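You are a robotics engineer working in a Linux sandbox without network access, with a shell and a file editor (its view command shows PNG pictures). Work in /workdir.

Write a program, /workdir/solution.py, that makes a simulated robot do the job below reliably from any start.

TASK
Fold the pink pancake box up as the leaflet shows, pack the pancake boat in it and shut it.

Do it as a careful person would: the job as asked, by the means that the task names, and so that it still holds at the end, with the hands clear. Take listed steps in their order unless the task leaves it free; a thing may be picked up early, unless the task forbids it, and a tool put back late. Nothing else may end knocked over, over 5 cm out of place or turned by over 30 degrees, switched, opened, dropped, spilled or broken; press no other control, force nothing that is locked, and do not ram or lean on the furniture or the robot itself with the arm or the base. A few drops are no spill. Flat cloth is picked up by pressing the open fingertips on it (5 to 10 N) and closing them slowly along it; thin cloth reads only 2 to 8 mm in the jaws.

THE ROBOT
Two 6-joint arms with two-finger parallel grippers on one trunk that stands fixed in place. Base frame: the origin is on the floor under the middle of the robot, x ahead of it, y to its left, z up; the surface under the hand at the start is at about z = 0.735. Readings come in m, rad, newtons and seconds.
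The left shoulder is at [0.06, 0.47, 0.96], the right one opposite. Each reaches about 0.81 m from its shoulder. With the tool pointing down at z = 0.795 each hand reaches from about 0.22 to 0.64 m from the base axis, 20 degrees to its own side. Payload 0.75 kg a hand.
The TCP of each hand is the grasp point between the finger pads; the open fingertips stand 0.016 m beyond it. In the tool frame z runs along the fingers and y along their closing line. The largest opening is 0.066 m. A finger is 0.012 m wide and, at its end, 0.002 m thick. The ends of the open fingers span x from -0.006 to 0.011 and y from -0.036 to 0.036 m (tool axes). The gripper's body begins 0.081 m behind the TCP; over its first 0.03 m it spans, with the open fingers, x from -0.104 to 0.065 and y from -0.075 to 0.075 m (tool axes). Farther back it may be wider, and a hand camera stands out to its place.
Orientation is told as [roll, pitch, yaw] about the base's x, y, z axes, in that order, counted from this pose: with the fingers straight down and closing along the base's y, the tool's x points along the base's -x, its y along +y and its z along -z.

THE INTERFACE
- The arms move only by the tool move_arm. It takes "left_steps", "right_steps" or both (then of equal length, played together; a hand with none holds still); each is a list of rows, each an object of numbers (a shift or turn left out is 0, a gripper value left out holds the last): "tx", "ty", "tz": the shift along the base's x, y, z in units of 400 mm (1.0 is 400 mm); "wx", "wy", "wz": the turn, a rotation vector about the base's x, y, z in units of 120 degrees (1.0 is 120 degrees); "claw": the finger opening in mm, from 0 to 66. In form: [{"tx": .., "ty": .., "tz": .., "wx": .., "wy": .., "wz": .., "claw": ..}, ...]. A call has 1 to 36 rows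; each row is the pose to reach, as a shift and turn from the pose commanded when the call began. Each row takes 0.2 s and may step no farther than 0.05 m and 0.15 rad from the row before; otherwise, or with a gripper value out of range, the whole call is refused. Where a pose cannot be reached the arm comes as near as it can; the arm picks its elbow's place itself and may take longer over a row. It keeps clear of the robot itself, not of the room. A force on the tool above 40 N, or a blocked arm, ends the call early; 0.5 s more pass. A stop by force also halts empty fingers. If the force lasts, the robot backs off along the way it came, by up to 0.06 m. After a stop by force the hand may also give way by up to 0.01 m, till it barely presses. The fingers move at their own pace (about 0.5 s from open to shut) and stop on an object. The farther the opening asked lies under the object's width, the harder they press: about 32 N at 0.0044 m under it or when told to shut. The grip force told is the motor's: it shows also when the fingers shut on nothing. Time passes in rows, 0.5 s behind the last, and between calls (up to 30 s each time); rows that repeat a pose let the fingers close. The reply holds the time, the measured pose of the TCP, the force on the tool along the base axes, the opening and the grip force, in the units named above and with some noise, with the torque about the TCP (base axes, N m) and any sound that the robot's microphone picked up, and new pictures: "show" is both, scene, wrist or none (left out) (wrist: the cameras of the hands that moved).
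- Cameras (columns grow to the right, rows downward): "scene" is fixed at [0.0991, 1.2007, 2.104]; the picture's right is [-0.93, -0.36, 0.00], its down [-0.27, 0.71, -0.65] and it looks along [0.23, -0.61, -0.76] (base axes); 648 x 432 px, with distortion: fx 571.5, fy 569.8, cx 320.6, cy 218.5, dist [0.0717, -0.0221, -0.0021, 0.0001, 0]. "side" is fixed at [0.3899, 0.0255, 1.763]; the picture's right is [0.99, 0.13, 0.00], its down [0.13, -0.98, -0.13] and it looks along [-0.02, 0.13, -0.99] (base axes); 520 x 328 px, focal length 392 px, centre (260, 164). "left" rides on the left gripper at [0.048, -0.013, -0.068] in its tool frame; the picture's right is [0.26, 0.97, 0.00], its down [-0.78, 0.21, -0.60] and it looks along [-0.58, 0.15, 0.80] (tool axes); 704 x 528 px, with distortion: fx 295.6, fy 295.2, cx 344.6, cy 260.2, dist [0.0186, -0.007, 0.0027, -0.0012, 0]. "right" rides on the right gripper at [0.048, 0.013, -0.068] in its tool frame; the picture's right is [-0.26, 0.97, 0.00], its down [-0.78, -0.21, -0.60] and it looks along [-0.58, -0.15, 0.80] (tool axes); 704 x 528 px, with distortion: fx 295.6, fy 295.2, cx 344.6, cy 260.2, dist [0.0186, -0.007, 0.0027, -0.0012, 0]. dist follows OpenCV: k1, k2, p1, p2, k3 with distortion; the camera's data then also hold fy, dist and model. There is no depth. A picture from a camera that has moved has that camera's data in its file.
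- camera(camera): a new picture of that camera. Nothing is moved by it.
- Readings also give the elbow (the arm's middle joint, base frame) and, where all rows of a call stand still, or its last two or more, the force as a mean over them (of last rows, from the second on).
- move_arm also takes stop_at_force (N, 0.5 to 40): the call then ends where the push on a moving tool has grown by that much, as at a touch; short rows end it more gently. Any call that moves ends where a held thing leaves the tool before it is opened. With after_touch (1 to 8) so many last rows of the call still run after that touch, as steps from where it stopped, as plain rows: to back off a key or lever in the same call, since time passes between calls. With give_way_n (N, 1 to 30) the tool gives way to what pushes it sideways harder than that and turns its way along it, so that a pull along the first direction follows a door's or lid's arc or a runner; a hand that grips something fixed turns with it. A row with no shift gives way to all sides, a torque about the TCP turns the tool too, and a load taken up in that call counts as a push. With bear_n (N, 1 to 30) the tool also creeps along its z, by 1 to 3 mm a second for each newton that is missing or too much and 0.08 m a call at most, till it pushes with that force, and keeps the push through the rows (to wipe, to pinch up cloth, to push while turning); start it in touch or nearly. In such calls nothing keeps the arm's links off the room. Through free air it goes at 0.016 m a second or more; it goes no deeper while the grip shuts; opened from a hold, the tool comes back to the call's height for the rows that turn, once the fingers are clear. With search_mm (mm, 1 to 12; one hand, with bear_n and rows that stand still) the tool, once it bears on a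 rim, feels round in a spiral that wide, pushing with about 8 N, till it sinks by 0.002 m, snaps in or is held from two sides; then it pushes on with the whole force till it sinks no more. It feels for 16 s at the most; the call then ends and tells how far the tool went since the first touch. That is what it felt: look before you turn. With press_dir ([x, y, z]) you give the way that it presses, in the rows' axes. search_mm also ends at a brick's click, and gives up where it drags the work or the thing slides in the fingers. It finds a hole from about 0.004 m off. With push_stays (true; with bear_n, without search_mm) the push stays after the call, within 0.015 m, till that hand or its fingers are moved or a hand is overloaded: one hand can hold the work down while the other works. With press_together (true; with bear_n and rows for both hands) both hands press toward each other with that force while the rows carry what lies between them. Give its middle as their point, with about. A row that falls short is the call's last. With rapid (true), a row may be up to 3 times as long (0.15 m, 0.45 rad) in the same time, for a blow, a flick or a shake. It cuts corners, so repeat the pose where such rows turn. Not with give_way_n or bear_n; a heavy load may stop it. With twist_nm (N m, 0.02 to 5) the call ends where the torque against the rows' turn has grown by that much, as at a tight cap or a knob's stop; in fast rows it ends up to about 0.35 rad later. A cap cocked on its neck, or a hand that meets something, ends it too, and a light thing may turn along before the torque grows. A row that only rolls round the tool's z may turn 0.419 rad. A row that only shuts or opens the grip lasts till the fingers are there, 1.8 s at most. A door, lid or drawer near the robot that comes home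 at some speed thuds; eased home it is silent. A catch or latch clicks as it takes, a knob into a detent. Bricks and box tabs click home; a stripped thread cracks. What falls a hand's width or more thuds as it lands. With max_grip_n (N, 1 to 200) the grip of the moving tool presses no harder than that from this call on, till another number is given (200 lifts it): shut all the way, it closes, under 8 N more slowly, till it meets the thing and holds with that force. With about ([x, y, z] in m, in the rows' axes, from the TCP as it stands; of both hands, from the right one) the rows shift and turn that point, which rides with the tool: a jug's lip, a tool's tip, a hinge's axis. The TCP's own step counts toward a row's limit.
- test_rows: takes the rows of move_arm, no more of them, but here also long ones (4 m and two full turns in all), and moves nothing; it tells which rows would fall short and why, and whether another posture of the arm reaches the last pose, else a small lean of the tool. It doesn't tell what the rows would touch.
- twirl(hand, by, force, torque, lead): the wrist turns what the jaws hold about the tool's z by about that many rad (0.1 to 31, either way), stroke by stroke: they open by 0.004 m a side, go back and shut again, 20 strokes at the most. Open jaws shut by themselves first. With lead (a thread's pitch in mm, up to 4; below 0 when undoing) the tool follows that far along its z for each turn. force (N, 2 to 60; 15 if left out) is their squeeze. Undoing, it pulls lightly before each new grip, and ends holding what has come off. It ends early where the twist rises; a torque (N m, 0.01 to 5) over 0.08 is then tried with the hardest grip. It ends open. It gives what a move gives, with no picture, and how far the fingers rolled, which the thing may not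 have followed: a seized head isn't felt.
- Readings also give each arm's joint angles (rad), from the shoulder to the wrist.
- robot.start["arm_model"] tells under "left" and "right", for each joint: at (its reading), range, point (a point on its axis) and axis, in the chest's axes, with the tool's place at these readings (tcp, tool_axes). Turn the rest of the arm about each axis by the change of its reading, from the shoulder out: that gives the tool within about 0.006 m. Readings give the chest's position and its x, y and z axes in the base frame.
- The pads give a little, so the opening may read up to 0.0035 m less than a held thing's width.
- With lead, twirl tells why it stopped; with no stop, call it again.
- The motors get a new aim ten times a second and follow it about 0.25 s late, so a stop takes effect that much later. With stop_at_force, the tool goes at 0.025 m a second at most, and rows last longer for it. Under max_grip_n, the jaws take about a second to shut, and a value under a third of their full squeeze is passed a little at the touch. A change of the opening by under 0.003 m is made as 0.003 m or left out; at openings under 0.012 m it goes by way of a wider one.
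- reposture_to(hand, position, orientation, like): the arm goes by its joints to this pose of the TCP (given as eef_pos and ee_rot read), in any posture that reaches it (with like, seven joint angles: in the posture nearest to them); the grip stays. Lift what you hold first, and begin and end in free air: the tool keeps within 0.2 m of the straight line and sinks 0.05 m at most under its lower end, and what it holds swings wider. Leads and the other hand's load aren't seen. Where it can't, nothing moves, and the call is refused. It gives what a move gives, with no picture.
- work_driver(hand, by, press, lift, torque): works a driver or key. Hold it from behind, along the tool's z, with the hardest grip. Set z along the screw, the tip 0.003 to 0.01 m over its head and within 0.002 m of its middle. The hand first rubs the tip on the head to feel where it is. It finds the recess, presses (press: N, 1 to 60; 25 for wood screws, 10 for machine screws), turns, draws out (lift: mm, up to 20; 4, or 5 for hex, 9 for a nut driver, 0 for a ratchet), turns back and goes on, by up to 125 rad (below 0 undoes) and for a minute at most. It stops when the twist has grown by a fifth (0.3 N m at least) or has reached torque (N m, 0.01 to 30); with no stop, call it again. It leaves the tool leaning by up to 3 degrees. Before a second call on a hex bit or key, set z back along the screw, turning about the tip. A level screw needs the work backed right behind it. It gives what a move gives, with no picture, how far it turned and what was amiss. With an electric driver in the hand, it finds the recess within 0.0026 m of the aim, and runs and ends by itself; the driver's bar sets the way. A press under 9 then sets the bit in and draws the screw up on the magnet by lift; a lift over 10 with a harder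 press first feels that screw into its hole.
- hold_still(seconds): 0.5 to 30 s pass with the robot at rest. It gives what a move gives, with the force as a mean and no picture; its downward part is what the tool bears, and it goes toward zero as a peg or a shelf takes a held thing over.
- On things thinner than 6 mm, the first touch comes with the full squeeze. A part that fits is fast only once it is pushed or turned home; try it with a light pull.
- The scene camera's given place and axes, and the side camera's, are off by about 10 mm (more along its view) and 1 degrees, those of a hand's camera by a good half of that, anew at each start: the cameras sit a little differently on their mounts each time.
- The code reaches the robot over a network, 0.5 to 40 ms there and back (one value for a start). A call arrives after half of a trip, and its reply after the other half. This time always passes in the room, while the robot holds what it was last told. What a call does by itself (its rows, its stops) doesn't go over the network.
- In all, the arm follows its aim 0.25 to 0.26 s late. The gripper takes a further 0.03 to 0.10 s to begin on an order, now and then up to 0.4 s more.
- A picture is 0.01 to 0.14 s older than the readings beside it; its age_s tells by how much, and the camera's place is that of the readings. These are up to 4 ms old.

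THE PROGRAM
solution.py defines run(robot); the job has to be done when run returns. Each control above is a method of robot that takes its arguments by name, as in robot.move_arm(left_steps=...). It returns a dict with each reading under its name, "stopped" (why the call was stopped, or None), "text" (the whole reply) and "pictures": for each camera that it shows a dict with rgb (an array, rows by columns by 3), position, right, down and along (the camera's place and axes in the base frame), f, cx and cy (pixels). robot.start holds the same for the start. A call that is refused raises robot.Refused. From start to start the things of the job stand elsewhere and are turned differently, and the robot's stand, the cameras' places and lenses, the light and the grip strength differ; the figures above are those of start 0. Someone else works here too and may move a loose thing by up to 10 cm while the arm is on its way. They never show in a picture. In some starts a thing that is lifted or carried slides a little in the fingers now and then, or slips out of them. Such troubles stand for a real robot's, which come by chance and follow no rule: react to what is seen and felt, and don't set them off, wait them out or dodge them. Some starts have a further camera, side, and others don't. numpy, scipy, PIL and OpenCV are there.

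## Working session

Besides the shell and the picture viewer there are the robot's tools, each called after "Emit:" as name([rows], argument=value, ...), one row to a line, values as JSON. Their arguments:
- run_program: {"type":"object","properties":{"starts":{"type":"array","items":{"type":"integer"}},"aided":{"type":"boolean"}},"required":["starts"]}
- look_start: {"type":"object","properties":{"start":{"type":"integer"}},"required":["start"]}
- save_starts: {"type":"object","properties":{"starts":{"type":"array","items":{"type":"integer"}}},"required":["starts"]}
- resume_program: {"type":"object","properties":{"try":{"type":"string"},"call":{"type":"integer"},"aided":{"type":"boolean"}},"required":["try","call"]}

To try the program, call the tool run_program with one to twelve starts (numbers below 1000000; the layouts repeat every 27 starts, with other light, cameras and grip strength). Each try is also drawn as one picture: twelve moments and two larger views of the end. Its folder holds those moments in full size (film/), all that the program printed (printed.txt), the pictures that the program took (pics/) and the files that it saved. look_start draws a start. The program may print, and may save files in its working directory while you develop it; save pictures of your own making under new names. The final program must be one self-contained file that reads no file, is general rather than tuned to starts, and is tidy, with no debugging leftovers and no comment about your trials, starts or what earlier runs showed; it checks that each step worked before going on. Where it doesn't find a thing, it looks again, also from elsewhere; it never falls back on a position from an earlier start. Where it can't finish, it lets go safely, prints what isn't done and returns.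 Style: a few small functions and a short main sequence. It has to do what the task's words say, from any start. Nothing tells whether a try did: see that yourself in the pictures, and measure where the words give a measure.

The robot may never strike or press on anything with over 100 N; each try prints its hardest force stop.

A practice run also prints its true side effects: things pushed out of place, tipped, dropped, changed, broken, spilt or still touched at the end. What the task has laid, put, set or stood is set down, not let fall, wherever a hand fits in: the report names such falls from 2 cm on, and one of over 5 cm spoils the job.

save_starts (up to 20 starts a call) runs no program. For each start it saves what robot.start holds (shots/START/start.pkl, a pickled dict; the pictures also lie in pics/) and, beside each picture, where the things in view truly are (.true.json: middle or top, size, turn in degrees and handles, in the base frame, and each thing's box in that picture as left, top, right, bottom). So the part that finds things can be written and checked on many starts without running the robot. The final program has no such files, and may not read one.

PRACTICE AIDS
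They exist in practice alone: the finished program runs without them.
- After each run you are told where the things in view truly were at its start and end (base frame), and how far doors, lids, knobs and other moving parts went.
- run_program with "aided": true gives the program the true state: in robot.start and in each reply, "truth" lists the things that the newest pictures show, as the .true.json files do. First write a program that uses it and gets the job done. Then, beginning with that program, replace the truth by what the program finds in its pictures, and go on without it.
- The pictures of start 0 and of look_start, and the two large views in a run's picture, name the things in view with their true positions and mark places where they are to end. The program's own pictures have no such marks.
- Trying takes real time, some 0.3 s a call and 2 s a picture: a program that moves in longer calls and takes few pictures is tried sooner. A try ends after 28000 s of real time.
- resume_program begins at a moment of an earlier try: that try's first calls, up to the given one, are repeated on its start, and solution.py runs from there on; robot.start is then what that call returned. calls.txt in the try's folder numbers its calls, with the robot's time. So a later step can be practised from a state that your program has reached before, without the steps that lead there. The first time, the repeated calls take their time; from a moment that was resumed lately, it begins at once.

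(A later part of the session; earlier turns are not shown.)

View /workdir/tmp/a.png

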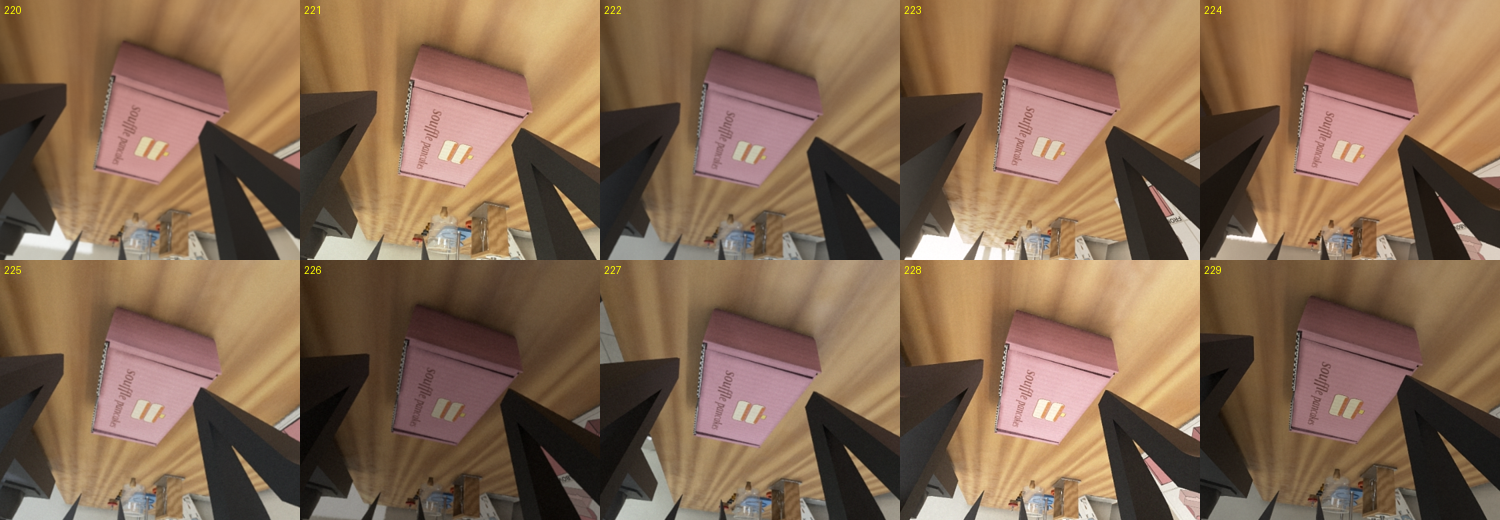

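View /workdir/runs/090_start220/film.png

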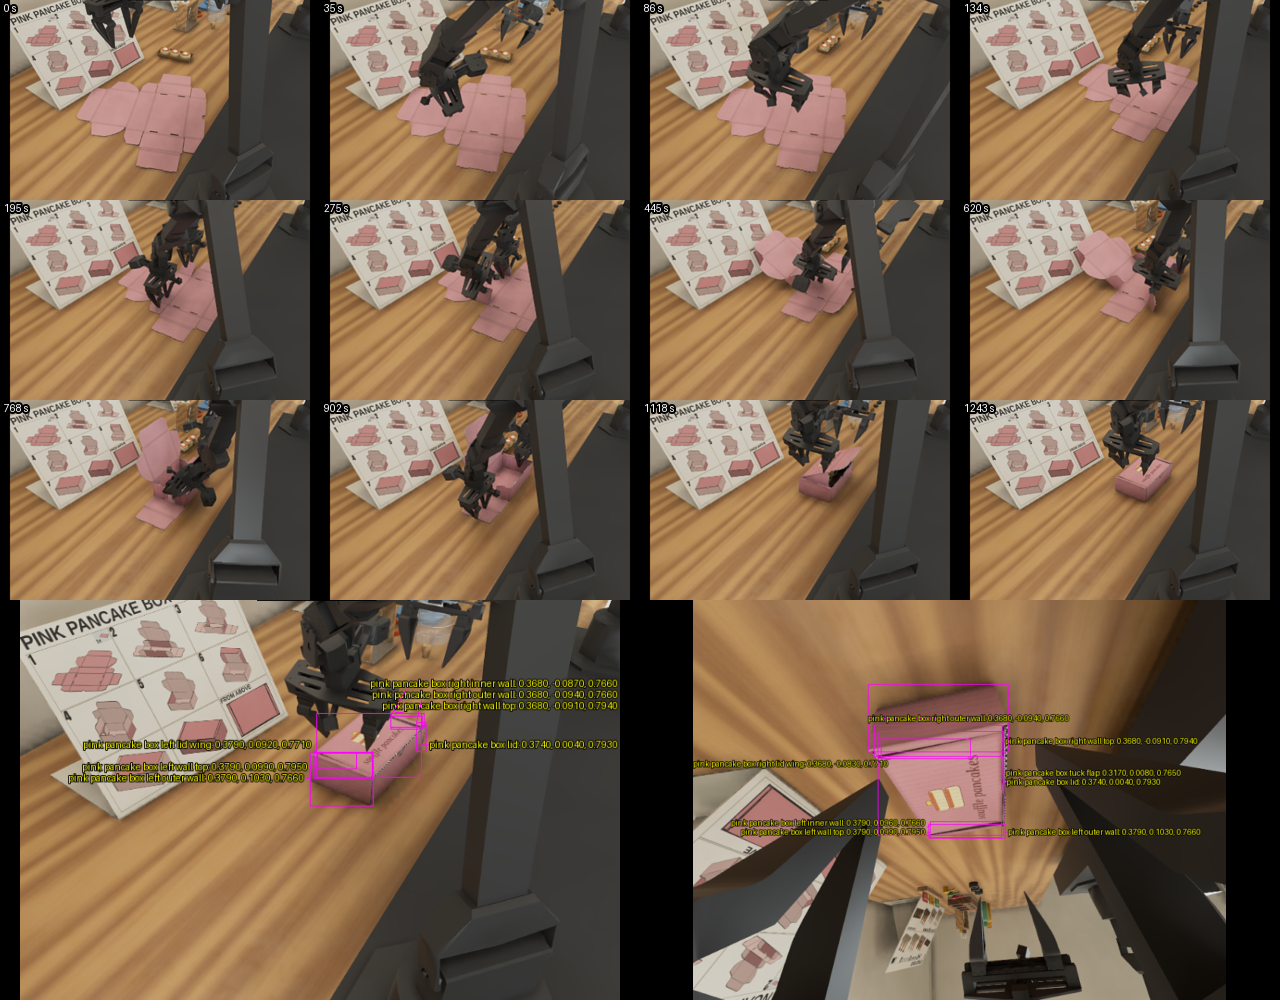

